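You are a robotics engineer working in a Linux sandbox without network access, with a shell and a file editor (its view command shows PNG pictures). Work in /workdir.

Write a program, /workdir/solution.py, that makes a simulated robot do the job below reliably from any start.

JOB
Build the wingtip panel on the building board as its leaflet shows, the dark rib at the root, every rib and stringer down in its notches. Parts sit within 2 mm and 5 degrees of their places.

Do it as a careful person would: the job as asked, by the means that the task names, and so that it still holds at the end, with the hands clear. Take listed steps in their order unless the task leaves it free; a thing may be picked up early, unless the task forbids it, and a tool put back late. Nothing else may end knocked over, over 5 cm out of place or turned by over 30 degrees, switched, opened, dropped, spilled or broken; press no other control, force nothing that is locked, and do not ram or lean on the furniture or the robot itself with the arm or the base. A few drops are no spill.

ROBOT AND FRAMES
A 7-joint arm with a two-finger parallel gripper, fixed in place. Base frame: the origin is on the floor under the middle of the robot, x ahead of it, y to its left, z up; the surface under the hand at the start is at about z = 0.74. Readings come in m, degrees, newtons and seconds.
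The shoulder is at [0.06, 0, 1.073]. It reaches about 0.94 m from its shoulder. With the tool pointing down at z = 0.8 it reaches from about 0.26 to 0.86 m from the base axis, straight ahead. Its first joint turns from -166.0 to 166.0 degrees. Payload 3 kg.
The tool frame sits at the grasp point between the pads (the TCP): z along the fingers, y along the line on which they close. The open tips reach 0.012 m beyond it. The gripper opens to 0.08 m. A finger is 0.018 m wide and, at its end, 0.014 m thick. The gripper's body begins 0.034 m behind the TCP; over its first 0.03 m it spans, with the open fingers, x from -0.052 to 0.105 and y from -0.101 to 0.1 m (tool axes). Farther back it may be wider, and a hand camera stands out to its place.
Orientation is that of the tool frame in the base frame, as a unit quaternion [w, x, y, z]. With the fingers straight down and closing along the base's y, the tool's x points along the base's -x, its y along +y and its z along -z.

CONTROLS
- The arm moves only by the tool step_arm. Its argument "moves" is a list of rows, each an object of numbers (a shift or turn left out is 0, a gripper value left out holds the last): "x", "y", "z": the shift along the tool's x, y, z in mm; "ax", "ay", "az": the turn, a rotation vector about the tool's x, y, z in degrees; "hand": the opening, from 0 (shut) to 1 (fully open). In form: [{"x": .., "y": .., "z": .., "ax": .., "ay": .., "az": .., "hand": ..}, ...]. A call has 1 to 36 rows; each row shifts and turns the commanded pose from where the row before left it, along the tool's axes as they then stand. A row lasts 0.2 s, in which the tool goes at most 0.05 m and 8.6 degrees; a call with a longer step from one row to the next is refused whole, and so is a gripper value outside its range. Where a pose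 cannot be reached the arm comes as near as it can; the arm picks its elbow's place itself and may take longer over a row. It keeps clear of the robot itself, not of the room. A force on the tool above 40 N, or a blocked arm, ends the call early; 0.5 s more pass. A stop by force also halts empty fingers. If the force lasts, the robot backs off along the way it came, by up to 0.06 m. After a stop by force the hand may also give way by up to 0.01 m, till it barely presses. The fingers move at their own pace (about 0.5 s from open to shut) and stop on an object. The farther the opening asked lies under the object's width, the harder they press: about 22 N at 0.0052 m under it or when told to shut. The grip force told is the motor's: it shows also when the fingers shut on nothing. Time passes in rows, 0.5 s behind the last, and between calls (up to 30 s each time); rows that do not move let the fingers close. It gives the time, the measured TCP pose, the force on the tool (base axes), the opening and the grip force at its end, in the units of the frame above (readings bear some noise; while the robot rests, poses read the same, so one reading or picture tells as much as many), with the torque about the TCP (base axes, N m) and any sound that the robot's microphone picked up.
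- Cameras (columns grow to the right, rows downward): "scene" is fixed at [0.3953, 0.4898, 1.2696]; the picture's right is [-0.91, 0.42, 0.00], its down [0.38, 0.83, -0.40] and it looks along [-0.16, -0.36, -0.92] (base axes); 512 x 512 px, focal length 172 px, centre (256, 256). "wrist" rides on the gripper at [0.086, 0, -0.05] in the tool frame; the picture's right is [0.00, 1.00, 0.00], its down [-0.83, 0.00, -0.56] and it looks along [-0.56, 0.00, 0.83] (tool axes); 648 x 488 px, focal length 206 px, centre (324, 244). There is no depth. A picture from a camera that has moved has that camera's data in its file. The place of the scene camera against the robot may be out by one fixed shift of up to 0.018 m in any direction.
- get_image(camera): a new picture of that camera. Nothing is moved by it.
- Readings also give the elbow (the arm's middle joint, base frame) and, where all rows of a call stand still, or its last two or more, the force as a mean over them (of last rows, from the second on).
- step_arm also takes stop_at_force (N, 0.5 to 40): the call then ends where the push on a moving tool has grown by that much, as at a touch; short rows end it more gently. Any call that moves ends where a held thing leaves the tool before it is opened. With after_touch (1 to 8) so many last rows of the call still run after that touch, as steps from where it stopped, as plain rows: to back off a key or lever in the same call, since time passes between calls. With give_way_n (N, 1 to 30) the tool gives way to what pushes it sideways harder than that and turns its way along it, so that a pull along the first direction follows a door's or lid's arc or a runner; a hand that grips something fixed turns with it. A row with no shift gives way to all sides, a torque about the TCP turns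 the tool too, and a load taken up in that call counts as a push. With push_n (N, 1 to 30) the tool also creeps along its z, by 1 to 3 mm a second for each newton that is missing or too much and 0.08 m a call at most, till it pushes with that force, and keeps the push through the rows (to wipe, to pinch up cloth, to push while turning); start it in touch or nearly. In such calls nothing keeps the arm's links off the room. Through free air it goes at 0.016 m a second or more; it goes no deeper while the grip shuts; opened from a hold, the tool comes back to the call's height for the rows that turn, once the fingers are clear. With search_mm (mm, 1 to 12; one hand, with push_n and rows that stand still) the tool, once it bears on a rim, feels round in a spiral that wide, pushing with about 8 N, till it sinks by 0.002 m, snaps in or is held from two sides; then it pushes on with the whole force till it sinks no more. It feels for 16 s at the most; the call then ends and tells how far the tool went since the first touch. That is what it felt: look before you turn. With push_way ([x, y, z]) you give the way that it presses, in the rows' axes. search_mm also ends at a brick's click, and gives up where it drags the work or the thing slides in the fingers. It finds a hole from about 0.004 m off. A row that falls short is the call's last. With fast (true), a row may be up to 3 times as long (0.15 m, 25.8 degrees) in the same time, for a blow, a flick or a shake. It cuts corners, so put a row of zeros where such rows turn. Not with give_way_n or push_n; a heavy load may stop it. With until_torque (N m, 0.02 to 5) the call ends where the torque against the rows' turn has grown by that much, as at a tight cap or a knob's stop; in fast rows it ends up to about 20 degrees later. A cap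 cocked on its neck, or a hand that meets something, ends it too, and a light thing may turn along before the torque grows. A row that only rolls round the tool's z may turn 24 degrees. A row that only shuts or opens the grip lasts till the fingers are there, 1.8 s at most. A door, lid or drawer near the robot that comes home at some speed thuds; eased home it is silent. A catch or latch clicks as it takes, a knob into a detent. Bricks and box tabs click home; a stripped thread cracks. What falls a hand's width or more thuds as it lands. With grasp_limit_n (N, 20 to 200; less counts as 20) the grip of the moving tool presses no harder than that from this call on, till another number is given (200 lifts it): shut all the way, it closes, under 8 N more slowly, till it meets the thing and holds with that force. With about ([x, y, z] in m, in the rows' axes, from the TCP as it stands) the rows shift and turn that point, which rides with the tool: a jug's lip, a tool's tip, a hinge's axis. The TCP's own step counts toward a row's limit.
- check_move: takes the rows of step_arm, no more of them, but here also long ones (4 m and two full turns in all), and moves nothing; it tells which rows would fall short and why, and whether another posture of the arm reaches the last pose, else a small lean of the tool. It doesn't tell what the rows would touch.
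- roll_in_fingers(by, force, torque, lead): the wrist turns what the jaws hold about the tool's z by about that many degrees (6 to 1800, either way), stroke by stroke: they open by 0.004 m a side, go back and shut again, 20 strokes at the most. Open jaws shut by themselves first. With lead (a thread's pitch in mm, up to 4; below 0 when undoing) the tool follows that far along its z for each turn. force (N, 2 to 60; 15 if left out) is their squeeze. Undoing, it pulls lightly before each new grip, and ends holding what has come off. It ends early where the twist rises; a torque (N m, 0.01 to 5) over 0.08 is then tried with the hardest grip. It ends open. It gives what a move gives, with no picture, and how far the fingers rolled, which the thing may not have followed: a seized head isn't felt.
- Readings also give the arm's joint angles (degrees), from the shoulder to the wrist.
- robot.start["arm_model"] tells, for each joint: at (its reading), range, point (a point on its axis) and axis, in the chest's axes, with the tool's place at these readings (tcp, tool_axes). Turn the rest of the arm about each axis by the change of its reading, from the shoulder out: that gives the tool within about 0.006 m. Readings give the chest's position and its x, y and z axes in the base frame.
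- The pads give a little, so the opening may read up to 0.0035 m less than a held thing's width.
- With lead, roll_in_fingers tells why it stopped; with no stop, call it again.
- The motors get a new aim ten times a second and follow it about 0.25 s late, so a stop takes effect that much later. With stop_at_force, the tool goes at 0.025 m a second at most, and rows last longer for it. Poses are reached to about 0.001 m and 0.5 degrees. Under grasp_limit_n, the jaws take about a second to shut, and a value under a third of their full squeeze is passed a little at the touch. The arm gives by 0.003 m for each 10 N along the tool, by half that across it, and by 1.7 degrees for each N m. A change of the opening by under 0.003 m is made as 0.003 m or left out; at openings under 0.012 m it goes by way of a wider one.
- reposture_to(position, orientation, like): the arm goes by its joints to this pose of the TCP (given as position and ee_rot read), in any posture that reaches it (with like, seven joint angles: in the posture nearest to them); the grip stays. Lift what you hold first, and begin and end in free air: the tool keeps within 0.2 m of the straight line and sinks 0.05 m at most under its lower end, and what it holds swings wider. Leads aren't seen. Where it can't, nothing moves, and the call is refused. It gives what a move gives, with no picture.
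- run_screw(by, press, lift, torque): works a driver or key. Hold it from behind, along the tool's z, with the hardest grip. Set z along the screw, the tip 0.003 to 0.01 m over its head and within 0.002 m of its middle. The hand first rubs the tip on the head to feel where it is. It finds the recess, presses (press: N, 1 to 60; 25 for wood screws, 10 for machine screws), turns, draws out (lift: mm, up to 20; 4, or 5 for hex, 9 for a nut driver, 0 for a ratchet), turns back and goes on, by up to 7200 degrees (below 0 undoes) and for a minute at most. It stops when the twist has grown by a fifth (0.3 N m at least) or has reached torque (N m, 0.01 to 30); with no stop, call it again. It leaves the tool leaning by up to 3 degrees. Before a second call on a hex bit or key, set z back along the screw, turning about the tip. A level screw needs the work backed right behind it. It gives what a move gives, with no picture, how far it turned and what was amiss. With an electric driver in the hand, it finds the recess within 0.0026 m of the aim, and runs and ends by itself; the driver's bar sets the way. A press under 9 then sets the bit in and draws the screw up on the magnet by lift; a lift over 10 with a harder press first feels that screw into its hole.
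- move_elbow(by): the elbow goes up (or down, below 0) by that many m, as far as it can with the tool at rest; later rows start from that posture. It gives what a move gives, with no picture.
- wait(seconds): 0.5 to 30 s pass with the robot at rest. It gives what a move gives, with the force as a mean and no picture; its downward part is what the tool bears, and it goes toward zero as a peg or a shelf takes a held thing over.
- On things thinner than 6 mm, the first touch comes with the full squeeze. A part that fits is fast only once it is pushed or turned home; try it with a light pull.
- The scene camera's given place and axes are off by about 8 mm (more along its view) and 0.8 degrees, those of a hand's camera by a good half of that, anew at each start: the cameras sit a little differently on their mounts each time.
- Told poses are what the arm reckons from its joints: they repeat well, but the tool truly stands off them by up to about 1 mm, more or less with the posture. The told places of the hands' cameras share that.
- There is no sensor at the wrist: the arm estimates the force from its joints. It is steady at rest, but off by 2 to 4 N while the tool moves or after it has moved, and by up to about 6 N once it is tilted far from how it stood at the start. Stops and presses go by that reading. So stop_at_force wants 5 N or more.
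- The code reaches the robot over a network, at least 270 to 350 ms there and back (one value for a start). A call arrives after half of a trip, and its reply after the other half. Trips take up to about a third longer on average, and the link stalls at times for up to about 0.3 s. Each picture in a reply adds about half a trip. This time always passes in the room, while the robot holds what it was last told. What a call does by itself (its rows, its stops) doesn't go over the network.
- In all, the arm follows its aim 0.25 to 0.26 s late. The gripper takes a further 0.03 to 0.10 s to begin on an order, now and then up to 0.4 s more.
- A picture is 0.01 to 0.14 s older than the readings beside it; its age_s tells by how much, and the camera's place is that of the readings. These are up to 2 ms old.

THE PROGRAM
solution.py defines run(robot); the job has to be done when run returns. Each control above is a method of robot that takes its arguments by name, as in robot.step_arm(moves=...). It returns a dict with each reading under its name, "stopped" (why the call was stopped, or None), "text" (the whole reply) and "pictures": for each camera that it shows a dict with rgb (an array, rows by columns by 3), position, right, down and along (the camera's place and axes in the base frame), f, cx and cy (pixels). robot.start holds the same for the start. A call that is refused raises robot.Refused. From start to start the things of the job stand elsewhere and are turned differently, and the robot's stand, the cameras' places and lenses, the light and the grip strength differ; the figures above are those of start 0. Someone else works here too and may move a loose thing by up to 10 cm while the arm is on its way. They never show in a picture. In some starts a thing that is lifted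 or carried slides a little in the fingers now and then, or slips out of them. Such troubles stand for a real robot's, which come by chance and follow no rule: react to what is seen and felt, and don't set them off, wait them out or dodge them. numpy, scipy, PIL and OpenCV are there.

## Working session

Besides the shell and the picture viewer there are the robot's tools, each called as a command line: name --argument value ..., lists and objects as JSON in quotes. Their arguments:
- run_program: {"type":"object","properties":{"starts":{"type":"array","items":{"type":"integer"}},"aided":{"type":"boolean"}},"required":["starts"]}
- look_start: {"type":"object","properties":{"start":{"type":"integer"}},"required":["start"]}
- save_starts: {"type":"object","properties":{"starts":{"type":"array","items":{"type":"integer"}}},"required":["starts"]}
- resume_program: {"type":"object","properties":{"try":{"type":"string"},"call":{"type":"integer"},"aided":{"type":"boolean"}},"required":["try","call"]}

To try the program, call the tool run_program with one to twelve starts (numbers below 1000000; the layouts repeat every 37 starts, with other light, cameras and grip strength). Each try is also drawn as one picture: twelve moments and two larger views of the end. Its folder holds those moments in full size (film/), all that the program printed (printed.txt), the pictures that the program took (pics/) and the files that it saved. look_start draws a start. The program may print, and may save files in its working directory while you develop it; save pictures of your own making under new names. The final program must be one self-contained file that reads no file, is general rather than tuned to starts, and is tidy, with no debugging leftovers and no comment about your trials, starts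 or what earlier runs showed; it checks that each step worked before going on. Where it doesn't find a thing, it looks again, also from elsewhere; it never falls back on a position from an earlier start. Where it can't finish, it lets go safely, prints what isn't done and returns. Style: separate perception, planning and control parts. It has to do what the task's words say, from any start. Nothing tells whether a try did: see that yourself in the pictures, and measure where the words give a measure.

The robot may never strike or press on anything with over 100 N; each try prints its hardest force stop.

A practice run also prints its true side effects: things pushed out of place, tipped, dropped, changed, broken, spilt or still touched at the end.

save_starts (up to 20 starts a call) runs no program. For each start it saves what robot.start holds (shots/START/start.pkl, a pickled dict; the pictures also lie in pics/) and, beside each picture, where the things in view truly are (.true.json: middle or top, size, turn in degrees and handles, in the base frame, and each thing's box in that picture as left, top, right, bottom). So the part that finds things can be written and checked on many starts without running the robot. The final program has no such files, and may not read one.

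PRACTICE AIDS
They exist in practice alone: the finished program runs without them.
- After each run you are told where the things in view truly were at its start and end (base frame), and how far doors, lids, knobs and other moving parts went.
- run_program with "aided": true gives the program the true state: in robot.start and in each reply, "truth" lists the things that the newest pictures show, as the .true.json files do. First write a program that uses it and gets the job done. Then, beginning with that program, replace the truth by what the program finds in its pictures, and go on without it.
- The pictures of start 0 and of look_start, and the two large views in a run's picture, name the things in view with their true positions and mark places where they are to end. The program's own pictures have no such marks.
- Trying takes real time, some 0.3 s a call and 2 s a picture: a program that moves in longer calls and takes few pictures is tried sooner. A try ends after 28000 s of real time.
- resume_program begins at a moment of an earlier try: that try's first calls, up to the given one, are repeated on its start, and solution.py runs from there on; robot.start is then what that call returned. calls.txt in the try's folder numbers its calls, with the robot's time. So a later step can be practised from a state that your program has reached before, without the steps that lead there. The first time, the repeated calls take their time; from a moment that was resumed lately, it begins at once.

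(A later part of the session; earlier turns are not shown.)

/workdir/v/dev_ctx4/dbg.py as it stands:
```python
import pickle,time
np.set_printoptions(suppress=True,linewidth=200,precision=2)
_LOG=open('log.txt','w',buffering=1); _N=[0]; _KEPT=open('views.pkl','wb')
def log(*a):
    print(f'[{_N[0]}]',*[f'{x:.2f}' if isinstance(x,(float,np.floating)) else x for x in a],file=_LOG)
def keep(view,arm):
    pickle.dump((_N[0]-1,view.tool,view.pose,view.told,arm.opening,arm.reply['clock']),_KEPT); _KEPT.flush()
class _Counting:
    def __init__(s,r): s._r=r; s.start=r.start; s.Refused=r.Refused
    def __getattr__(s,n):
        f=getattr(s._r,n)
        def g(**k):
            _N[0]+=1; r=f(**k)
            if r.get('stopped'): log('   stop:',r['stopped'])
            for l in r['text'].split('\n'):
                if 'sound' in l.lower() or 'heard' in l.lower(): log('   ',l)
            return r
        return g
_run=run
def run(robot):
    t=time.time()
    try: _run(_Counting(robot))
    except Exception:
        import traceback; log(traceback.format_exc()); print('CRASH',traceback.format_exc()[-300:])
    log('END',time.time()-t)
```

```bash
cd /workdir; cat dev/d_find.py
```

```text
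# ======================================================================================
# Perception: finding things anywhere in a picture
# ======================================================================================


def redness(rgb):
    return rgb[..., 0] - 2 * rgb[..., 1] + rgb[..., 2]


def blueness(rgb):
    return np.clip(6 * (rgb[..., 2] - rgb[..., 0]) / (rgb[..., 2] + rgb[..., 0] + 10) - 0.4, 0, 1)


def whiteness(rgb):
    return rgb.min(-1)


class Overhead:
    """Features of a picture, laid out on a level square as seen from above."""

    def __init__(self, view, features, centre, radius, cell=2.0):
        self.centre, self.cell, self.middle = np.asarray(centre, float), cell, int(radius / cell)
        steps = np.arange(-self.middle, self.middle + 1) * cell
        pixels, depth = view.project(self.centre + np.stack(np.broadcast_arrays(steps, steps[:, None], 0), -1))
        seen = (depth > 10) & np.all((pixels > 0) & (pixels < view.size - 1), -1)
        seen &= np.hypot(steps, steps[:, None]) < radius
        colours = view.colours(pixels)
        self.layers = [np.where(seen, f(colours), np.nan).astype(np.float32) for f in features]

    def box(self, layer, length, width):
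        """The layer's mean over a box around each cell."""
        kernels = [np.clip(size / self.cell / 2 + 0.5 - np.abs(np.arange(-n, n + 1)), 0, 1).astype(np.float32)
                   for size in (length, width) for n in [int(size / self.cell / 2 + 0.499)]]
        return cv2.sepFilter2D(layer, -1, *(k / k.sum() for k in kernels))

    def at(self, layer, x, y):
        """The layer's value that far from each cell."""
        return np.roll(layer, (-round(y / self.cell), -round(x / self.cell)), (0, 1))

    def matches(self, response, turns, count, size):
        """The level poses with the best response, no two of them within a box of that size."""
        found, side = [], 2 * self.middle + 1
        for turn in turns:
            warp = cv2.getRotationMatrix2D((self.middle, self.middle), float(turn), 1.0)
            score = np.nan_to_num(response(self, *(cv2.warpAffine(layer, warp, (side, side), borderValue=np.nan)
                                                   for layer in self.layers)))
            for _ in range(count):
                _, best, _, (i, j) = cv2.minMaxLoc(score)
                found.append((best, turn, (i - self.middle) * self.cell, (j - self.middle) * self.cell))
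                di, dj = (int(s / self.cell / 2) for s in size)
                score[max(j - dj, 0):j + dj + 1, max(i - di, 0):i + di + 1] = 0
        kept = []
        for best, turn, x, y in sorted(found, reverse=True)[:40 * count]:
            T = pose(*self.centre, yaw=turn) @ pose(x, y)
            if best > 0 and all(np.any(np.abs(apply(inv(K), T[:3, 3])[:2]) > np.divide(size, 2)) for _, K in kept):
                kept.append((best, T))
        return kept[:count]


def board_response(top, red, white):
    """Six red brackets with paper between them."""
    red = top.box(red, 16, 14)
    brackets = np.sort([np.nan_to_num(top.at(red, x, y)) for x in (-162, 162) for y, _ in LANES.values()], 0)
    return np.minimum(brackets[1] + brackets[0], top.box(np.nan_to_num(white), 300, 180))


def rack_response(top, blue):
    """A blue plate of the rack's size, barred by ribs, with no blue around it."""
    blue = cv2.morphologyEx(np.nan_to_num(blue), cv2.MORPH_CLOSE, np.ones((int(100 / top.cell) | 1, 3)))
    return 2 * top.box(blue, 162, 200) - top.box(blue, 182, 220) * 1.6


def leaflet_response(top, white):
    """A white sheet that begins along a straight edge of the leaflet's width."""
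    sheet = top.box(white, 20, 12)
    step = np.minimum(top.at(sheet, 0, 9), top.at(sheet, 0, 40) + 40) - top.at(top.box(white, 20, 4), 0, -3)
    return top.box(np.nan_to_num(step).clip(-10, 60), LEAFLET_SIZE[0], 2)


def crest_response(length, width):
    """A bar of that size that stands out from what is on both sides of it."""
    def response(top, wood):
        beside = top.box(wood, 14, 3)
        contrast = top.box(wood, 14, width) - np.maximum(*(top.at(beside, 0, s * (width / 2 + 4)) for s in (-1, 1)))
        unseen = top.box(np.isnan(contrast).astype(np.float32), length, 2)
        return top.box(np.nan_to_num(contrast, nan=8).clip(-4, 30), length, 2) * (unseen < 0.4)
    return response


def find_board(view, centre, radius, others=()):
    top = Overhead(view, (redness, whiteness), (*centre[:2], BOARD_Z + 6), radius, 4.0)
    fits = [fit([view], [Body(BOARD, shifted(T, z=-6) @ pose(yaw=turn))], (15, 15, 8, 1, 1, 3), others,
                [((0, 1), (10, 10)), ((1, 5), (5, 3)), ((0, 2), (5, 8))])
            for score, T in top.matches(board_response, range(0, 360, 3), 2, (300, 200)) if score > 30
            for turn in (0, 180)]
    return max(fits, key=lambda f: f.support, default=None)


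def find_leaflet(views, board):
    """It is sought beside the board, with its face toward the robot."""
    facing = np.degrees(np.arctan2(board.pose[1, 3], board.pose[0, 3])) - 90 + np.arange(-60, 61, 1.5)
    tops = [Overhead(view, (whiteness,), (*board.pose[:2, 3], TABLE_Z), 520, 3.0) for view in views]
    fits = [fit(views, [Body(LEAFLET, T)], (30, 15, 1, 0.3, 0.3, 3), [board], [((0, 1), (40, 15)), ((0, 5), (10, 3))])
            for top in tops for _, T in top.matches(leaflet_response, facing, 3, (420, 60))]
    return max(fits, key=lambda f: f.support, default=None)


def blue_plates(view, centre, radius, count):
    top = Overhead(view, (blueness,), (*centre[:2], TABLE_Z + RACK_FLOOR), radius, 4.0)
    return [level(T, TABLE_Z) for score, T in top.matches(rack_response, range(0, 180, 5), count, (300, 300)) if score > 0.1]


def find_rack(view, centre, others):
    search = [((0, 1), (25, 25)), ((1, 5), (8, 8)), ((0, 5), (8, 3))]
    return max((fit([view], [Body(RACK, T @ pose(yaw=turn))], (20, 20, 2, 0.5, 0.5, 5), others, search)
                for T in blue_plates(view, centre, 260, 2) for turn in (0, 90)), key=lambda f: f.quality, default=None)


def find_ribs(views, rack, others):
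    """The ribs that stand in the rack's slots."""
    ribs = []
    for y in RACK_SLOTS:
        slot = level(rack.pose @ pose(y=y), TABLE_Z + RACK_FLOOR)
        trials = []
        for kind, turn in itertools.product((PLAIN_RIB, DARK_RIB), (0, 180)):
            seen = fit(views, [kind.at(slot @ pose(yaw=turn))], (3, 2, 0.3, 1, 0.2, 1), [rack] + others,
                       [((0, 1), (5, 3))], rounds=(2.0, 1.0))
            rib = Part(RIB, seen.pose, kind, seen.quality)
            red, green, blue = top_colour(views, rib)
            if blue < 0.88 * red and (green < 0.8 * red) == (kind is DARK_RIB):
                trials.append(rib)
        log('   slot', [(t.kind.name, round(t.quality, 2)) for t in trials], (red, green, blue))  #DBG
        ribs += sorted(trials, key=lambda rib: rib.quality)[-1:]
    return [rib for rib in ribs if rib.quality > 0.45]


def crests(view, kind, centre, radius, known):
    """The poses of bars that look like the top of such a part and belong to nothing known, the likeliest first."""
    def is_known(bar):
        line = apply(bar, np.outer(np.linspace(-0.5, 0.5, 15), (length, 0, 0)))
        pixels = view.project(line)[0]
        return np.mean(view.sees(line, leaflets)) < 0.5 or np.median(taken.query(pixels)[0]) < 4

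    _, height, length, width = kind.crest
    leaflets = [body for body in known if body.shape is LEAFLET]
    taken = cKDTree(np.vstack([(-99, -99)] + [view.project(apply(b.pose, b.shape.points))[0] for b in known if isinstance(b, Part)]))
    top = Overhead(view, (woodiness,), (*centre[:2], TABLE_Z + REST_HEIGHT / 2 + height), radius)
    bars = top.matches(crest_response(length, width), np.arange(0, 180, 316 / length), 30, (1.6 * length, width + 22))
    return [bar for _, bar in bars if not is_known(bar)]


def poses_under(views, kind, bar):
    """The poses that a part may have whose top the first view shows as this bar."""
    x, height, length, width = kind.crest
    eye, ends = views[0].pose[:3, 3], apply(bar, [(-length / 2, 0, 0), (length / 2, 0, 0)])

    def raised(levels):
        a, b = eye + (ends - eye) * ((TABLE_Z + height + np.array(levels) - eye[2]) / (ends[:, 2] - eye[2]))[:, None]
        along, across = unit(b - a), unit(np.cross((0, 0, 1), b - a))
        return frame([along, across, np.cross(along, across)], (a + b) / 2)

    def contrast(T):
        wood = np.array([woodiness(v.colours(v.project(apply(T, band))[0])) for v in views])
        return np.clip(wood[:, 1:4].mean(1) - np.maximum(wood[:, 0], wood[:, 4]), -4, 25).mean() - abs(T[2, 0])

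    band = np.array([[(a * length, b * (width / 2 + 1.5), 0) for a in np.linspace(-0.45, 0.45, 30)]
                     for b in (-1.5, -0.6, 0, 0.6, 1.5)])
    top = max(map(raised, itertools.product(range(0, 25, 2), repeat=2)), key=contrast)
    return [top @ pose(yaw=turn) @ pose(-x, 0, -height) for turn in ((0,) if kind.symmetric else (0, 180))]


def top_colour(views, part):
    shape = part.shape
    if shape is RIB:
        points = [(x, 0, z) for x, z in ((2, 27.6), (9, 28.4), (15, 29.2), (22, 29.5), (28, 29.8), (35, 28.9))]
    else:
        points = [(x + 28, 0, part.kind.crest[1]) for x in STATIONS[:-1]]
    return np.median(np.vstack([v.colours(v.project(apply(part.pose, points))[0]) for v in views]), 0)


def overlap(a, b):
    """The share of the first body's middle line that runs through the second."""
    line = np.linspace(a.shape.low * (1, 0, 0), a.shape.high * (1, 0, 0), 15) + (0, 0, a.shape.high[2] / 2)
    points = apply(inv(b.pose) @ a.pose, line)
    return np.mean(np.all((points > b.shape.low - (2, 5, 12)) & (points < b.shape.high + (2, 5, 12)), 1))


def find_strips(views, wanted, centre, radius, known):
    """Loose strips around a point, the likeliest first; wanted tells how many there may be of each kind."""
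    trials = []
    for kind, count in wanted.items():
        search = [((1, 2), (4, 4)), ((4, 5), (1.5, 2)), ((0, 1), (25, 2))] + [((1, 3), (5, 12))] * (kind is SLOTTED_SPAR)
        leeway = (30, 8, 3, 5 if kind is SLOTTED_SPAR else 0.5, 2, 3)
        for bar in crests(views[0], kind, centre, radius, known)[:count + 4]:
            seen = max((fit(views, [kind.at(T)], leeway, known, search, rounds=(2.0, 1.0))
                        for T in poses_under(views, kind, bar)), key=lambda f: f.quality)
            part = Part(kind.shape, seen.pose, kind, seen.quality * min(1.0, seen.samples / 100))
            red, _, blue = top_colour(views, part)
            if blue < 0.88 * red and all(v.sees(part.pose[None, :3, 3]) for v in views):
                trials.append(part)
    found = []
    for part in sorted(trials, key=lambda p: 0.2 * (p.shape is STRINGER) - p.quality):
        room = sum(p.kind is part.kind for p in found) < wanted[part.kind]
        if part.quality > 0.5 and room and all(overlap(part, p) < 0.4 for p in found):
            found.append(part)
    return found


def fallen_poses(view, part, reach, turn):
    """Rough poses, the likeliest first, of a part that has come down on any of its sides within that reach and turn."""
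    shape, (x, y, _) = part.shape, apply(part.pose, part.shape.middle)
    half = shape.high[0]
    steps = np.array([(a, b, 0, 0, 0, 0) for a in np.arange(-reach, reach, half / 18) for b in np.arange(-reach, reach, 2.0)])
    found = []
    for roll, height, yaw in itertools.product(part.kind.sides, (6, 32), np.arange(-turn, turn, 210 / half)):
        T, side = pose(x, y, TABLE_Z + height, yaw=yaw_of(part.pose) + yaw), pose(roll=roll) @ pose(*-shape.middle)
        outline = Outline(view, [part.at(T @ side)], ())
        if len(outline) > 10:
            merits = outline.merits(T, steps) / np.sqrt(outline.weights.sum())
            found.append((merits.max(), roll, T @ from_step(steps[merits.argmax()]) @ side))
    kept = []
    for _, roll, T in sorted(found, key=lambda f: -f[0]):
        ends = view.project(apply(T, shape.middle + np.outer((-1, 1), (half, 0, 0))))[0]
        if all(roll != other or np.abs(ends - others).max() > 14 for other, others, _ in kept):
            kept.append((roll, ends, T))
    return [T for _, _, T in kept]


def fit_fallen(views, part, others, depth):
    """The fit of a part in any attitude.  It may lie that much nearer to the first view or farther from it."""
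    middle = apply(part.pose, part.shape.middle)
    along = part.pose[:3, 0]
    across = unit(np.cross(views[0].pose[:3, 3] - middle, along))
    lever = inv(part.pose) @ frame([along, across, np.cross(along, across)], middle)
    tilt = np.degrees(0.5 * depth / part.shape.high[0])
    search = [((2, 4), (depth, tilt)), ((0, 5), (12, 1.5)), ((1, 3), (3, 16)), ((2, 4), (4, 2))]
    return fit(views, [part], (10, 5, 10, 15, 5, 3), others, search, rounds=(2.0, 1.5, 1.0), lever=lever)


def find_fallen(views, part, known, reach, turn):
    """The part as it has come down near its last pose, or None."""
    def is_possible(trial):
        points = apply(trial.pose, trial.shape.points)
        buried = sum(b.shape.contains(apply(inv(b.pose), points)).mean() for b in known)
        return points[:, 2].min() > TABLE_Z - 4 and buried < 0.25

    blind = [view.without(known) for view in views]
    trials = []
    for ordered in (blind, blind[::-1]):
        for T in fallen_poses(ordered[0], part, reach, turn)[:9]:
            seen = fit_fallen(ordered, part.at(T), (), 26)
            seen = fit_fallen(ordered, part.at(seen.pose), known, 4)
            trials.append(Part(part.shape, seen.pose, part.kind, seen.quality * min(1.0, seen.samples / 150)))
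    return sorted(filter(is_possible, trials), key=lambda p: -p.quality)


def fit_below(view, part, others):
    """The fit of a part from just over it, before it is taken."""
    fits = [fit([view], [part], (3, 2, 0.5, 0.5, 0.2, 1), others, search)
            for search in ([((1, 5), (3, 1))], [((1, 5), (5, 2)), ((0, 1), (6, 1))])]
    return max(fits, key=lambda f: f.quality)


def fit_held(view, part, others, play):
    """The fit of a part between the fingers.  Seen end on, it tells little of how it sits along the pads, so its x, z and
    pitch keep within the play, unless a wide search shows clearly that it has slid down or tipped about the pads."""
    def seated(T):
        local = inv(view.tool) @ T
        across = np.array([0.0, np.sign(local[1, 1]), 0.0])
        along = unit(local[:3, 0] * (1, 0, 1))
        return view.tool @ frame([along, across, np.cross(along, across)], local[:3, 3] * (1, 0, 1))

    def fitted(T, x, z, pitch, search=()):
        return fit([view], [part.at(T)], (x, 0.6, z, 0.5, pitch, 0.7), others, search, seated(T), (1.5, 1.0), pads)

    pads = pose(*apply(inv(part.pose) @ view.tool, (0, 0, 4)))
    kept = fitted(part.pose, *play)
    if kept.support > 0.85 and kept.lengthwise > 0.7:
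        return kept
    search = [((2, 4), (8, 7))] + [((0,), (20,)), ((0, 2, 4), (2, 2, 1))] * (part.shape is not RIB)
    along = 0.3 if part.shape is RIB else 3.0
    slid = max((fitted(fitted(part.pose, along, 3, 3, s).pose, along, 3, 3) for s in (search, ())), key=lambda f: f.quality)
    log('  slid?', kept.support, kept.lengthwise, slid.support, slid.lengthwise, to_step(inv(part.pose) @ slid.pose)[::2])  #DBG
    return slid if slid.quality > kept.quality + 0.12 else kept


class HandCamera:
    """Takes views whose place follows from the tool's."""

    def __init__(self, arm):
        self.arm = arm
        self.mount = inv(arm.tool) @ View(arm.reply["pictures"]["wrist"]).told
        self.correction = np.eye(4)

    def look(self):
        view = View(self.arm.picture("wrist"))
        view.tool = view.told @ inv(self.mount)
        view.tool[:3, 3] = self.arm.tool[:3, 3]
        view.told = view.tool @ self.mount
        view.pose = view.told @ self.correction
        view.gripper = gripper_bodies(view.tool, self.arm.opening)
        keep(view, self.arm)  #DBG
        return view


class Panel:
    """The board and what has been set on it, as last seen."""

    def __init__(self, board):
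        self.pose = board
        self.seats = building_order()

    def parts(self, but=None):
        return [s.kind.at(self.pose @ s.filled) for s in self.seats if s.filled is not None and s is not but]

    def bodies(self, but=None):
        return [Body(BOARD, self.pose)] + self.parts(but)

    def bearers(self, seat):
        """The seats of the parts into whose notches this seat's part goes."""
        return {RIB: self.seats[:3], STRINGER: self.seats[3:9]}.get(seat.kind.shape, [])

    def follow(self, view, others=(), reach=0.0):
        """Takes the board's pose from a view; false if the view does not show it about there."""
        def fitted(search):
            return fit([view], self.bodies(), (3, 3, 0.7, 0.15, 0.15, 1), others, search, level(self.pose, BOARD_Z))

        seen = fitted(())
        if reach or seen.support < 0.65:
            seen = max(seen, fitted([((0, 1), (reach + 6, reach + 6)), ((1, 5), (2, 1))]), key=lambda f: f.support)
        log('  follow', seen.support, seen.samples, to_step(inv(self.pose) @ seen.pose))  #DBG
        if seen.support < 0.5 or seen.samples < 60:
            return False
        self.pose = seen.pose
        return True

    def refit(self, seat, views, leeway, others=(), search=()):
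        """The fit of a seat's part in views that are placed by this board's pose."""
        return fit(views, [seat.kind.at(self.pose @ seat.filled)], leeway, self.bodies(seat) + list(others), search)
```

```bash
cd /workdir; cat dev/e_plan.py dev/f_control.py
```

```text
# ======================================================================================
# Planning: reach, clearance, routes, viewpoints and grips
# ======================================================================================

DOWN = pose(pitch=180)
FINGERTIP = 12.7
TRAVEL_HEIGHT = 62.0


def hand(position, heading, pitch=0.0):
    """The tool pointing down with its camera looking toward the heading; pitch leans the fingers that way."""
    return pose(*position, yaw=heading) @ pose(pitch=-pitch) @ DOWN


def straight(start, goal, stride, turn):
    step = to_step(inv(start) @ goal)
    count = int(np.ceil(max(np.linalg.norm(step[:3]) / stride, np.linalg.norm(step[3:]) / turn, 1e-6)))
    return [start @ from_step(step * k / count) for k in range(1, count + 1)]


def nearest_on(path, T):
    """The pose on a path of poses that is nearest to T."""
    steps = [(a, to_step(inv(a) @ b), to_step(inv(a) @ T)) for a, b in zip(path, path[1:])]
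    poses = [a @ from_step(step * np.clip(step @ way / (step @ step + 1e-9), 0, 1)) for a, step, way in steps]
    return min(poses, key=lambda P: np.linalg.norm(to_step(inv(P) @ T)))


def lattice(*spans, pitch=24.0):
    return np.array(list(itertools.product(*(np.linspace(a, b, int((b - a) / pitch) + 2) for a, b in spans))))


class Planner:
    """Knows what the arm reaches and keeps the hand and its load off the leaflet."""

    HAND = np.vstack([lattice((-32, 32), (-101, 101), (-125, -34)), lattice((-52, 105), (-45, 45), (-110, -34)),
                      lattice((-60, 60), (-60, 60), (-290, -125), pitch=45), lattice((-9, 9), (-32, 32), (-34, 13))])

    def __init__(self, start, tool, mount):
        model = start["arm_model"]
        chest = frame(start["chest axes"], 1000 * np.asarray(start["chest position"]))
        self.shoulder, elbow, wrist = apply(chest, 1000 * np.asarray(model["point"]))[[1, 3, 5]]
        self.span = np.linalg.norm(elbow - self.shoulder) + np.linalg.norm(wrist - elbow)
        self.wrist = apply(inv(tool), wrist)
        self.spin_zero = model["at"][6] + np.degrees(np.arctan2(self.wrist[1], self.wrist[0]))
        self.spin_middle, self.spin_reach = np.mean(model["range"][6]), np.ptp(model["range"][6]) / 2
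        self.mount = mount
        self.table = TABLE_Z
        self.leaflet = None

    def bearing(self, point):
        return float(np.degrees(np.arctan2(point[1] - self.shoulder[1], point[0] - self.shoulder[0])))

    def spin(self, T):
        """The last joint's angle at this pose, from the middle of its range."""
        x, y, _ = apply(inv(T), self.shoulder)
        return wrap(self.spin_zero - np.degrees(np.arctan2(y, x)) - self.spin_middle)

    def slack(self, T):
        """How much farther the arm could stretch at this pose."""
        x, y, z = apply(inv(T), self.shoulder)
        return self.span - np.hypot(np.hypot(x, y) - np.hypot(*self.wrist[:2]), z - self.wrist[2])

    def clearance(self, poses, load=None):
        """The least distance of the hand, and of the body that it holds, from the leaflet."""
        if self.leaflet is None:
            return np.inf
        points = self.HAND if load is None else np.vstack([self.HAND, apply(load.pose, load.shape.points[::9])])
        x, y, z = np.vstack([apply(inv(self.leaflet) @ T, points) for T in poses]).T
        front = z * np.sin(np.radians(LEAFLET_LEAN)) - y * np.cos(np.radians(LEAFLET_LEAN))
        return np.max([front, np.abs(x) - LEAFLET_SIZE[0] / 2, y - LEAFLET_SIZE[1], z - LEAFLET_SIZE[2]], 0).min()

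    def strain(self, poses, load=None):
        """Grows as the poses come near the leaflet or the arm's limits; from about 1 on they are out of bounds."""
        shortfalls = [(60 - self.clearance(poses, load)) / 57, (40 - min(map(self.slack, poses))) / 34,
                      (max(abs(self.spin(T)) for T in poses) - self.spin_reach + 50) / 38]
        return float(np.sum(np.clip(shortfalls, 0, None) ** 4))

    def _polar(self, T):
        bearing, heading = self.bearing(T[:3, 3]), yaw_of(T @ DOWN)
        relative = wrap(heading - bearing + self.spin_middle) - self.spin_middle
        lean = to_step(inv(hand(T[:3, 3], heading)) @ T)[3:]
        return np.r_[bearing, np.linalg.norm((T[:3, 3] - self.shoulder)[:2]), T[2, 3], relative, lean]

    def _from_polar(self, q):
        x, y, _ = self.shoulder + apply(pose(yaw=q[0]), (q[1], 0, 0))
        return hand((x, y, q[2]), q[0] + q[3]) @ from_step(np.r_[0, 0, 0, q[4:]])

    def _rows(self, corners):
        poses = []
        for a, b in zip(corners, corners[1:]):
            d = b - a
            way = np.linalg.norm([np.radians(d[0]) * max(a[1], b[1]), d[1], d[2]])
            count = int(np.ceil(max(way / 42.0, (abs(d[0] + d[3]) + np.linalg.norm(d[4:])) / 7.5) - 1e-3))
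            poses += [self._from_polar(a + d * k / count) for k in range(1, count + 1)]
        return poses

    def route(self, start, goal, load=None):
        """A way up, across and down to the goal that swings inward where the leaflet is in the way."""
        a, b = self._polar(start), self._polar(goal)
        points = [(0, 0, FINGERTIP)] if load is None else apply(load.pose, load.shape.corners)
        hang = max(T[2, 3] - apply(T, points)[:, 2].min() for T in (start, goal))
        over_a, over_b = a.copy(), b.copy()
        over_a[2], over_b[2] = (max(q[2], self.table + TRAVEL_HEIGHT + hang) for q in (a, b))
        routes = [self._rows([a, over_a, over_b, b])]
        for inward in (40, 90, 150, 220):
            in_a, in_b = over_a.copy(), over_b.copy()
            in_a[1] = in_b[1] = max(min(a[1], b[1]) - inward, 290)
            routes.append(self._rows([a, over_a, in_a, in_b, over_b, b]))
        wanted = min(30.0, self.clearance([start, goal], load) - 1.0)
        return max(routes, key=lambda poses: min(wanted, self.clearance(poses + [goal], load))) or [goal]

    def viewpoint(self, target, height, heading, ahead, pitch=0.0):
        """The tool's pose with its camera that high over the target and that many degrees short of it."""
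        T = hand((0, 0, 0), heading, pitch)
        eye = apply(pose(*target, yaw=heading), (-height * np.tan(np.radians(ahead)), 0, height))
        return shifted(T, *(eye - (T @ self.mount)[:3, 3]))

    def easiest(self, poses):
        """The first of the poses that strains little, else the one that strains least."""
        return min(poses, key=lambda T: max(self.strain([T]), 0.2))

    def finger_room(self, tool, opening, bodies):
        """The least sideways gap between the fingers, on their way down, and the bodies."""
        x, y, z = np.vstack([apply(inv(tool) @ b.pose, b.shape.points) for b in bodies]).T
        thickness = 14 + np.clip(-4 - z, 0, 16) * 0.75
        outside = np.max([np.abs(x) - 9, np.abs(y) - opening / 2 - thickness, opening / 2 - np.abs(y),
                          z - FINGERTIP + 1.0], 0)
        return outside.min()

    def grip(self, part, goal, others, refused=()):
        """The tool's pose to take the part so that it can be set down at the goal, and the roll there."""
        kind, best = part.kind, (np.inf, None, None)
        turns = (0, 180) if kind.symmetric else (0,)
        for shift, flip, pitch, turn in itertools.product(kind.grip_shifts, (0, 180), (0, -7, -14), turns):
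            x = kind.grip[0] + (shift if flip else -shift)
            held = hand((x, 0, kind.grip[1] + 9 * np.sin(np.radians(-pitch))), flip, pitch)
            load = Body(kind.shape, inv(held))
            cost = abs(shift - kind.grip_shifts[0]) / 150 + abs(pitch) / 25 + 0.03 * (flip == 0)
            if cost > best[0]:
                continue
            picks = [(self.strain([T]) + abs(roll) / 25, T) for roll in (0, -4, 4, -8, 8)
                     for T in [part.pose @ held @ pose(roll=roll)]]
            pick_cost, pick = min(picks, key=lambda c: c[0])
            places = [(self.strain([goal @ pose(yaw=turn) @ pose(roll=roll) @ held], load) + (roll / 7) ** 2, roll)
                      for roll in kind.rolls]
            place_cost, roll = min(places)
            cost += pick_cost + place_cost + (max(0.0, 3 - self.finger_room(pick, kind.opening, others)) / 2) ** 2
            cost += sum(np.linalg.norm(to_step(inv(pick) @ T)) < 15 for T in refused)
            if cost < best[0]:
                best = (cost, pick, pose(yaw=turn) @ pose(roll=roll))
        return best



def target(seat, seats):
    """Where the part goes in the board's frame, so that it meets the notches of the parts as they stand."""
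    x, y = seat.place[:2, 3]
    if seat.kind.shape is RIB:
        tail, nose, middle = (apply(s.filled, (x, dy, z)) for s, (dy, z) in zip(seats, ((7, 10), (-4.5, 18), (0, 17))))
        slope = (nose[0] - tail[0]) / (nose[1] - tail[1])
        on_chord = tail[0] + slope * (middle[1] - tail[1])
        return pose((on_chord + middle[0]) / 2, middle[1], yaw=90 - np.degrees(slope)) @ pose(-LANES["spar"][0])
    if seat.kind.shape is STRINGER:
        notches = np.array([apply(s.filled, (y, 0, seat.place[2, 3])) for s in seats if s.kind.shape is RIB])
        slope, middle = np.polyfit(notches[:, 0], notches[:, 1], 1)
        return pose(0, middle, seat.place[2, 3], yaw=np.degrees(slope))
    return seat.place


def misplacement(shape, actual, wanted):
    """How far the part's foot is off at its worse end: along, across and in height."""
    ends = np.array([shape.low * (1, 0, 0), shape.high * (1, 0, 0)])
    return np.abs(apply(inv(wanted) @ actual, ends) - ends).max(0)
# ======================================================================================
# Control
# ======================================================================================


class Setback(Exception):
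    """A step did not work and is tried again from a fresh look."""


class Slip(Setback):
    """The held part is gone."""


class BoardMoved(Setback):
    def __init__(self):
        super().__init__("the board is no longer where it was seen")


class Arm:
    """Moves the tool through poses in the base frame and keeps the latest readings."""

    FULL_OPENING = 80.0
    ROWS_PER_CALL = 36

    def __init__(self, robot):
        self.robot = robot
        self._note(robot.start)
        axes = np.asarray(robot.start["arm_model"]["tool_axes"]) @ np.asarray(robot.start["chest axes"])
        self.command = self.tool = frame(list(axes), self.tool[:3, 3])

    def _note(self, reply):
        w, x, y, z = reply["ee_rot"]
        self.tool = np.eye(4)
        self.tool[:3, :3] = Rotation.from_quat([x, y, z, w]).as_matrix()
        self.tool[:3, 3] = 1000 * np.asarray(reply["position"])
        self.opening = 1000 * reply["grip_width"]
        self.force = np.asarray(reply["contact_force"], float)
        self.torque = np.asarray(reply["ft_torque"], float)
        self.joints = np.asarray(reply["joint angles"], float)
        self.reply = reply

    def run(self, poses, opening=None, **options):
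        """Goes through the poses, one a row; gives the reason if the robot stopped early."""
        for first in range(0, len(poses), self.ROWS_PER_CALL):
            path = [self.command] + poses[first:first + self.ROWS_PER_CALL]
            rows = [dict(zip(("x", "y", "z", "ax", "ay", "az"), map(float, to_step(inv(a) @ b))))
                    for a, b in zip(path, path[1:])]
            self.command = path[-1]
            if opening is not None:
                rows[0]["hand"] = float(np.clip(opening / self.FULL_OPENING, 0, 1))
            self._note(self.robot.step_arm(moves=rows, **options))
            if self.reply["stopped"]:
                self.command = nearest_on(path, self.tool)
                return self.reply["stopped"]
        return None

    def line(self, goal, stride=40.0, turn=7.0, rest=1, **options):
        """Goes straight to the goal with at most that stride and turn in a row."""
        return self.run(straight(self.command, goal, stride, turn) + [goal] * rest, **options)

    def set_opening(self, opening, **options):
        return self.run([self.command], opening, **options)

    def wait(self, seconds=0.5):
        self._note(self.robot.wait(seconds=seconds))

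    def picture(self, camera):
        return self.robot.get_image(camera=camera)["pictures"][camera]


class Hand(Arm):
    """The arm with its camera, its planner and the part that it holds, posed in the tool's frame."""

    def __init__(self, robot):
        super().__init__(robot)
        self.camera = HandCamera(self)
        self.planner = Planner(robot.start, self.tool, self.camera.mount)
        self.held = None

    def load(self):
        return [self.held.moved(self.tool)] if self.held else []

    def run(self, poses, opening=None, **options):
        """As Arm.run, but a lost part, or a stop where no touch was sought, is a setback."""
        stopped = super().run(poses, opening, **options)
        if self.held and not self.closes_on(self.held.kind):
            name, self.held = self.held.kind.name, None
            raise Slip(f"the {name} has slipped out of the fingers")
        if stopped and "stop_at_force" not in options:
            raise Setback(f"the arm was stopped: {stopped}")
        return stopped

    def closes_on(self, kind):
        return abs(self.opening - kind.width + 1) < 2.2

    def travel(self, goal, opening=None):
        """Goes to the goal by the planner's route; tells whether it got there."""
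        poses = self.planner.route(self.command, goal, self.held)
        for _ in range(3):
            self.run(poses + [goal], opening)
            astray = to_step(inv(self.command) @ self.tool)
            if np.linalg.norm(astray) < 2.5:
                self.command = self.command @ from_step(0.4 * astray)
                return True
            log('ASTRAY', astray, self.joints, self.reply['text'][:300])  #DBG
            self.command = self.tool
            poses = straight(self.tool, goal, 40.0, 7.0)
        return False

    def touch(self, goal, stride, force):
        """Goes gently toward the goal; tells whether it met something on the way."""
        return bool(self.line(goal, stride, stop_at_force=force))

    def grasp(self, part):
        """Shuts the fingers on the part; where they find it too thick or too thin, they open and rise again."""
        self.set_opening(0)
        log('  shut', self.opening, self.force)  #DBG
        if self.closes_on(part.kind):
            self.held = part.moved(inv(self.tool))
            self.held.pose[1, 3] = 0.0
            return True
        self.set_opening(max(part.kind.opening, self.opening + 6))
        self.line(shifted(self.command, z=40), stride=10, rest=0)
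        return False

    def release(self, opening):
        self.held = None
        self.set_opening(opening)
```

```bash
cd /workdir; cat dev/g_job.py dev/dbg.py
```

```text
# ======================================================================================
# The job: looking around
# ======================================================================================


class Scout:
    """Carries the hand camera about and keeps what it has found: the panel, the leaflet and the loose parts."""

    def __init__(self, hand):
        self.hand, self.planner, self.camera = hand, hand.planner, hand.camera
        self.panel = None
        self.loose = []
        self.leads = []

    def look_from(self, tool):
        self.hand.travel(tool, None if self.hand.held else Arm.FULL_OPENING)
        return self.camera.look()

    def overview(self, bearing):
        place = self.planner.shoulder * (1, 1, 0) + apply(pose(yaw=bearing), (330, 0, TABLE_Z + 350))
        return self.look_from(hand(place, bearing, 12))

    def overviews(self, near, turns=(0, -25, 25)):
        """Overviews toward a point and to both sides of it, each with the middle of what it shows."""
        first = self.planner.bearing(near)
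        for turn in turns:
            yield self.overview(first + turn), self.planner.shoulder + apply(pose(yaw=first + turn), (560, 0, 0))

    def sightings_of_board(self, near):
        """Overviews that show the board, each with the board's rough pose."""
        for overview, middle in self.overviews(near):
            seen = find_board(overview, middle, 600, self.hand.load())
            log('board?', seen and seen.support)  #DBG
            if seen and seen.support > 0.35:
                yield overview, level(seen.pose, BOARD_Z)

    def survey(self):
        """Finds the board and the leaflet, and the hand camera's true place on its mount."""
        planner = self.planner
        hint = find_board(View(self.hand.picture("scene")), (250, 250), 800)
        for overview, board in self.sightings_of_board((hint.pose if hint and hint.support > 0.5 else self.hand.tool)[:3, 3]):
            centre, heading = board[:3, 3], planner.bearing(board[:3, 3])
            views = [self.look_from(planner.viewpoint(centre, height, heading + turn, ahead))
                     for turn, height, ahead in ((-75, 200, 20), (0, 230, 15), (75, 200, 20), (150, 200, 20))]
            correction, board, error = calibrate(views, board)
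            log('calibration', to_step(correction), error, board[:3, 3], yaw_of(board))  #DBG
            if error < 1.0:
                self.camera.correction, self.panel = correction, Panel(board)
                overview.pose = overview.told @ correction
                self.note_leaflet([overview, views[1]])
                return
        raise Setback("the building board is not to be seen")

    def note_leaflet(self, views):
        leaflet = find_leaflet(views, Body(BOARD, self.panel.pose))
        log('leaflet', leaflet.support, to_step(inv(self.panel.pose) @ leaflet.pose))  #DBG
        if leaflet and leaflet.support > 0.6:
            self.planner.leaflet = leaflet.pose

    def find_board_again(self):
        panel, planner = self.panel, self.planner
        for overview, board in self.sightings_of_board(panel.pose[:3, 3]):
            turned = abs(wrap(yaw_of(board) - yaw_of(panel.pose))) > 90
            panel.pose = board @ pose(y=-2, yaw=180) if turned else board
            view = self.look_from(planner.viewpoint(board[:3, 3], 230, planner.bearing(board[:3, 3]), 15))
            if panel.follow(view, self.hand.load(), 12.0):
                log('board again', panel.pose[:3, 3], yaw_of(panel.pose))  #DBG
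                self.note_leaflet([overview, view])
                return
        raise Setback("the building board is not to be seen")

    def fixtures(self):
        leaflet = self.planner.leaflet
        return self.panel.bodies() + ([] if leaflet is None else [Body(LEAFLET, leaflet)])

    def is_on_bench(self, point):
        return np.linalg.norm((point - self.panel.pose[:3, 3])[:2]) < 620

    def look_at(self, centre, height, headings, aheads=(22, 30)):
        return self.look_from(self.planner.easiest([self.planner.viewpoint(centre, height, heading, ahead)
                                                    for ahead in aheads for heading in headings]))

    def scan_for_strips(self, centre):
        """Looks at the surroundings of a point from two sides and notes the loose strips there."""
        centre, bearing = np.array([*centre[:2], TABLE_Z + REST_HEIGHT]), self.planner.bearing(centre)
        views = [self.look_at(centre, height, bearing + np.array(turns)) for height, turns in ((260, (0, 30, -30)), (220, (70, -70)))]
        wanted = Counter(s.kind for s in self.panel.seats if s.filled is None and s.kind.shape is not RIB)
        found = find_strips(views, wanted, centre, 330, self.fixtures())
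        log('scan', centre)  #DBG
        for p in found: log('  found', p.kind.name, p.pose[:3, 3], yaw_of(p.pose), to_step(pose(yaw=-yaw_of(p.pose)) @ p.pose)[3:5], p.quality)  #DBG
        self.loose = found + [p for p in self.loose if p.shape is RIB or np.linalg.norm(p.pose[:3, 3] - centre) > 150
                              and all(overlap(p, q) < 0.4 for q in found)]

    def scan_for_ribs(self, centre):
        """Looks for the rack near a point, then along its slots, and notes the ribs in them."""
        centre, bearing = np.array([*centre[:2], TABLE_Z + RACK_FLOOR]), self.planner.bearing(centre)
        seen = find_rack(self.look_at(centre, 240, bearing + np.array((0, 30, -30))), centre, self.fixtures())
        log('rack?', centre, seen and (seen.pose[:3, 3], yaw_of(seen.pose), seen.quality))  #DBG
        if seen is None or seen.quality < 0.66:
            return
        views = [self.look_at(seen.pose[:3, 3], 200, [yaw_of(seen.pose) + end + turn for turn in turns for end in (0, 180)], (20, 30, 38))
                 for turns in ((0, 12, -12), (30, -30))]
        seen = fit(views[:1], [Body(RACK, seen.pose)], (5, 20, 1, 0.3, 0.3, 2), self.fixtures(), [((0, 1), (6, 25))])
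        found = find_ribs(views, Body(RACK, seen.pose), self.fixtures())
        log('rack', seen.pose[:3, 3], yaw_of(seen.pose), seen.quality, [(p.kind.name[0], round(float(p.quality), 2), int(yaw_of(p.pose))) for p in found])  #DBG
        self.loose = found + [p for p in self.loose if p.shape is not RIB]

    def places_to_look(self, kind):
        """Where a part of that kind may be: where one was glimpsed or missed, then where an overview shows its like."""
        while self.leads:
            yield self.leads.pop()
        yield from [p.pose[:3, 3] for p in self.loose if p.kind is kind][:1]
        for overview, middle in self.overviews(self.panel.pose[:3, 3]):
            scanned = []
            for _ in range(3):
                known = self.fixtures() + [p for p in self.loose if p.quality > 0.7]
                likes = blue_plates(overview, middle, 600, 5) if kind.shape is RIB else crests(overview, kind, middle, 600, known)
                places = [T[:3, 3] for T in likes if self.is_on_bench(T[:3, 3])]
                places = [p for p in places if all(np.linalg.norm(p - q) > 110 for q in scanned)][:1]
                scanned += places
                yield from places

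    def locate(self, kind):
        places = self.places_to_look(kind)
        scan, good = (self.scan_for_ribs, 0.45) if kind.shape is RIB else (self.scan_for_strips, 0.62)
        while True:
            parts = [p for p in self.loose if p.kind is kind and p.quality > good]
            if parts:
                return max(parts, key=lambda p: p.quality)
            place = next(places, None)
            if place is None:
                raise Setback(f"no {kind.name} is to be seen")
            scan(place)

    def doubt(self, part):
        """Forgets a part and its neighbours, so that their place is looked at anew."""
        self.loose = [p for p in self.loose if np.linalg.norm((p.pose - part.pose)[:3, 3]) > 200]
        self.leads.append(part.pose[:3, 3])

    def inspect(self, seat):
        """Measures the parts on the board from two places beside the seat."""
        panel, planner = self.panel, self.planner
        heading, views = yaw_of(self.hand.command @ DOWN), []
        for side in (-55, 55):
            middle = apply(pose(*(panel.pose @ seat.place)[:3, 3], yaw=heading), (0, side, 0))
            view = self.look_from(planner.easiest([planner.viewpoint(middle, height, heading, 28) for height in (170, 200)]))
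            if not panel.follow(view):
                raise BoardMoved()
            views.append((view, inv(panel.pose) @ view.pose))
        for view, place in views:
            view.pose = panel.pose @ place
        for other in panel.seats:
            if other.filled is not None:
                seen = panel.refit(other, [v for v, _ in views], (1, 1, 1, 1, 0.5, 0.5))
                log('INSPECT', other, to_step(inv(other.place) @ inv(panel.pose) @ seen.pose), seen.support, seen.lengthwise)  #DBG
                other.filled = inv(panel.pose) @ seen.pose


# ======================================================================================
# The job: building
# ======================================================================================


class Builder:
    APPROACH = 45.0
    NUDGES = [(0, 0), (0, 0), (0, 0.4), (0, -0.4), (-0.5, 0), (0.5, 0), (0, 0)]

    def __init__(self, robot):
        self.hand = Hand(robot)
        self.planner, self.camera = self.hand.planner, self.hand.camera
        self.scout = Scout(self.hand)
        self.turned = np.eye(4)
        self.refused = []

    @property
    def panel(self):
        return self.scout.panel

    def take(self, seat):
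        """Takes a part for the seat and lifts it."""
        hand, scout = self.hand, self.scout
        part = scout.locate(seat.kind)
        others = [p for p in scout.loose if p is not part] + self.panel.bodies()
        cost, pick, self.turned = self.planner.grip(part, self.panel.pose @ seat.place, others, self.refused)
        grip = inv(part.pose) @ pick
        log('grip', cost, to_step(grip @ DOWN), to_step(self.turned))  #DBG
        if not hand.travel(shifted(pick, z=self.APPROACH), part.kind.opening):
            self.refused.append(pick)
            raise Setback(f"the arm does not reach the {part.kind.name} this way")
        seen = fit_below(self.camera.look(), part, others)
        log('  near', to_step(inv(part.pose) @ seen.pose), seen.support, seen.lengthwise, seen.samples)  #DBG
        if seen.support < 0.65 or seen.lengthwise < 0.35:
            scout.doubt(part)
            raise Setback(f"the {part.kind.name} is no longer where it was seen")
        pick = seen.pose @ grip
        pick = shifted(pick, z=max(0.0, TABLE_Z + FINGERTIP + 1.2 - pick[2, 3]))
        hand.line(shifted(pick, z=25), rest=0)
        touched = hand.touch(pick, stride=4, force=8)
        log('  down', touched, to_step(inv(pick) @ hand.tool), hand.force)  #DBG
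        if not hand.grasp(part.at(seen.pose)):
            scout.doubt(part)
            raise Setback(f"the fingers did not close on the {part.kind.name}")
        scout.loose.remove(part)
        hand.line(shifted(hand.command, z=25), stride=8, rest=0)
        self.see_hold(self.camera.look(), (0.7, 0.7, 1.5) if part.shape is RIB else None)

    def see_hold(self, view, play=None):
        """Updates the part's pose in the hand from a view and gives the part in the base frame."""
        held = self.hand.held
        part = held.moved(view.tool)
        seen = fit_held(view, part, self.panel.parts(), play or held.kind.play)
        log('  hold' if not play else '  HOLD', to_step(inv(part.pose) @ seen.pose), seen.support, seen.lengthwise, self.hand.opening)  #DBG
        held.pose = inv(view.tool) @ seen.pose
        return part.at(seen.pose)

    def sight(self, seat):
        """The held part's pose in the board's frame, from one picture of both."""
        view, panel = self.camera.look(), self.panel
        part = self.see_hold(view)
        if not panel.follow(view, [part]):
            raise BoardMoved()
        for other in panel.bearers(seat):
            seen = panel.refit(other, [view], (0.2, 0.2, 0.1, 0.3, 0.03, 0.1), [part])
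            if seen.support > 0.6:
                other.filled = inv(panel.pose) @ seen.pose
        log('  filled', *[to_step(inv(s.place) @ s.filled)[[0, 1, 5]] for s in panel.bearers(seat)])  #DBG
        return inv(panel.pose) @ part.pose

    def align(self, seat, offset):
        """Brings the held part to its target with this offset.  The arm comes to rest a little off its aim, and
        differently each time, so the errors of several arrivals are averaged."""
        hand, shape = self.hand, self.hand.held.shape
        arrivals = 0
        for attempt in range(12):
            actual = self.sight(seat)
            wanted = target(seat, self.panel.seats) @ offset @ self.turned
            error = to_step(inv(wanted) @ actual)
            along, across, height = misplacement(shape, actual, wanted)
            log('  align', attempt, error, along, across)  #DBG
            allowed = seat.kind.tolerance + 0.02 * attempt
            if max(along, across) < allowed and height < 1.5:
                break
            arrivals = 0 if max(along, across) > 1.2 else arrivals + 1
            turning = abs(np.radians(error[5])) * shape.high[0] > 0.55 * allowed
            error *= [1, 1, 1, abs(error[3]) > 0.5, abs(error[4]) > 0.4, turning]
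            goal = hand.command @ hand.held.pose @ inv(from_step(error / np.clip(arrivals, 1, 3))) @ inv(hand.held.pose)
            hand.run([goal @ pose(z=-3, yaw=turning), goal, goal])
        return actual

    def shift_on_board(self, x=0.0, y=0.0, z=0.0):
        return shifted(self.hand.command, *(self.panel.pose[:3, :3] @ (x, y, z)))

    def height_over(self, seat):
        """How far the held part's foot is over its seat, by the arm's readings."""
        return (inv(self.panel.pose) @ self.hand.tool @ self.hand.held.pose)[2, 3] - seat.place[2, 3]

    def lower(self, seat, height):
        """Lowers the held part to this height over its seat, or till it or the fingers would touch."""
        depth = min(self.height_over(seat) - height, (inv(self.panel.pose) @ self.hand.tool)[2, 3] - FINGERTIP - 1.5)
        touched = self.hand.touch(self.shift_on_board(z=-depth), stride=1.5, force=6)
        log('DOWN', touched, depth, self.height_over(seat), self.hand.force, self.hand.torque)  #DBG
        return touched

    def lead_in(self, seat):
        """Sets the stringer on the notches' lower rims and slides it up to the higher ones."""
        toward = -np.sign(seat.place[1, 3])
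        if self.lower(seat, NOTCH_RIM - 1.2):
            self.hand.line(self.shift_on_board(z=-1.2))
        self.hand.line(self.shift_on_board(y=toward * (LEAD_IN + 0.6)), stride=0.6)
        log('  slid', to_step(inv(target(seat, self.panel.seats) @ self.turned) @ self.sight(seat)), self.hand.force)  #DBG
        self.hand.line(self.shift_on_board(y=-toward * 0.4))

    def slide_home(self, seat):
        """The rib bears on the floor of the spar's notch; it is slid toward its nose till its slot drops over the spar."""
        hand, bearing = self.hand, self.height_over(seat)
        hand.line(self.shift_on_board(z=-1.8))
        for step in range(14):
            lag = (inv(self.panel.pose) @ hand.command - inv(self.panel.pose) @ hand.tool)[:3, 3]
            log('  slide', step, self.height_over(seat), lag, hand.force)  #DBG
            if lag[2] > -0.5 or lag[1] > 1.6:
                break
            hand.run([self.shift_on_board(y=0.25, z=1.0)] + [self.shift_on_board(y=0.5)] * 2)
        hand.command = self.shift_on_board(y=-lag[1])

    def work_in(self, seat):
        """Lowers the part into its seat; where it is held up, it is lifted a little and tried a hair to the side."""
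        last = np.zeros(2)
        for offset in seat.kind.feels:
            if any(offset):
                x, y, _ = seat.place[:3, :3] @ (*(offset - last), 0)
                self.hand.run([self.shift_on_board(z=2.0)] + [self.shift_on_board(x, y, 2.0)] * 2)
            last = np.array(offset)
            self.lower(seat, -1.0)
            if seat.kind.shape is RIB and not any(offset) and seat.kind.caught < self.height_over(seat) < 15:
                log('  bears', to_step(inv(seat.place @ self.turned) @ self.sight(seat)))  #DBG
                self.slide_home(seat)
                self.lower(seat, -1.0)
            if self.height_over(seat) < seat.kind.caught:
                return True
        return False

    def settle(self, seat):
        """Brings a part that is in its seat fully down.  A strip is laid against its brackets on one side and at the root,
        so that the notches of all three line up."""
        if self.panel.bearers(seat):
            self.hand.line(self.shift_on_board(z=-np.clip(self.height_over(seat), 0, 3)), stride=1)
        else:
            self.hand.line(self.shift_on_board(-0.9, 0.8 * np.sign(seat.place[1, 3])))

    def set_down(self, seat):
        hand, kind = self.hand, seat.kind
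        hover = pose(-2.0 * (kind.shape is RIB), np.sign(seat.place[1, 3]) * LEAD_IN * (kind.shape is STRINGER), kind.entry + 3.0)
        over_seat = self.panel.pose @ shifted(target(seat, self.panel.seats) @ hover, z=14)
        hand.travel(over_seat @ self.turned @ inv(hand.held.pose))
        for along, across in self.NUDGES:
            self.align(seat, pose(along, across) @ hover)
            top = hand.command
            if kind.shape is STRINGER:
                self.lead_in(seat)
            if self.work_in(seat):
                actual = self.sight(seat)
                log('  sits', (along, across), to_step(inv(seat.place @ self.turned) @ actual))  #DBG
                if misplacement(kind.shape, actual, seat.place @ self.turned)[2] < kind.caught + 1:
                    self.settle(seat)
                    hand.release(max(12.0, kind.width + 8))
                    seat.filled = target(seat, self.panel.seats)
                    hand.line(shifted(hand.command, z=40), stride=10, rest=0)
                    return
            else: log('  stuck', (along, across), to_step(inv(seat.place @ self.turned) @ self.sight(seat)))  #DBG
            hand.line(top, stride=4)
        raise Setback(f"the {kind.name} does not go into its seat")

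    def fill(self, seat):
        lost = False
        for attempt in range(6):
            try:
                log('=====', seat)  #DBG
                if lost:
                    self.scout.find_board_again()
                    lost = False
                if seat.filled is None:
                    if not self.hand.held:
                        self.take(seat)
                    self.set_down(seat)
                self.scout.inspect(seat)
                return True
            except Setback as setback:
                print(setback)
                log('SETBACK', setback)  #DBG
                lost = isinstance(setback, BoardMoved)
                if isinstance(setback, Slip):
                    self.scout.leads.append(self.hand.tool[:3, 3])
                    log('SLIP at', self.hand.tool[:3, 3], (inv(self.panel.pose) @ self.hand.tool)[:3, 3])  #DBG
                    self.scout.scan_for_strips(self.hand.tool[:3, 3]); return False  #DBG
                if 'does not go' in str(setback) or 'to be seen' in str(setback): return False  #DBG
        return False

    def build(self):
        self.scout.survey()
        for seat in self.panel.seats:
            if not self.fill(seat):
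                return
        print("the panel is built")


def run(robot):
    Builder(robot).build()
import pickle,time,os
np.set_printoptions(suppress=True,linewidth=200,precision=2)
_LOG=open('log.txt','w',buffering=1); _N=[0]; _KEPT=open('views.pkl','wb'); _DROP=[None]; _TRUTH={}; _B=[None]
def log(*a):
    print(f'[{_N[0]}]',*[f'{x:.2f}' if isinstance(x,(float,np.floating)) else x for x in a],file=_LOG)
def keep(view,arm):
    pickle.dump((_N[0]-1,view.tool,view.pose,view.told,arm.opening,arm.reply['clock']),_KEPT); _KEPT.flush()
def dump(b,**extra):
    s=b.scout
    pickle.dump(dict(start=b.hand.robot.start,correction=b.camera.correction,leaflet=b.planner.leaflet,board=s.panel.pose,filled=[x.filled for x in s.panel.seats],
        loose=[(p.kind.name,p.pose,p.quality) for p in s.loose],leads=s.leads,command=b.hand.command,truth=_TRUTH.get('t'),rack=getattr(s,'rack',None) and s.rack.pose,**extra),open(f'state_{_N[0]}.pkl','wb'))
class _Counting:
    def __init__(s,r): s._r=r; s.start=r.start; s.Refused=r.Refused
    def __getattr__(s,n):
        f=getattr(s._r,n)
        def g(**k):
            _N[0]+=1
            if n=='step_arm' and _DROP[0] is not None and len(k['moves'])>=5 and 'stop_at_force' not in k:
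                share,width=_DROP[0]; _DROP[0]=None
                rows=k['moves']; i=min(int(share*len(rows)),len(rows)-1)
                rows=[dict(r) for r in rows[:i+2]]; rows[i]['hand']=(width+10)/80
                f(moves=rows); _N[0]+=1
                r=dict(f(moves=[dict(hand=0)])); r['stopped']='injected drop'
            else: r=f(**k)
            if 'truth' in r: _TRUTH['t']=r['truth']
            if r.get('stopped'): log('   stop:',r['stopped'])
            for l in r['text'].split('\n'):
                if 'sound' in l.lower() or 'heard' in l.lower(): log('   ',l)
            return r
        return g
_run=run
def run(robot):
    t=time.time()
    try: _run(_Counting(robot))
    except Exception:
        import traceback; log(traceback.format_exc()); print('CRASH',traceback.format_exc()[-300:])
    log('END',time.time()-t)
```

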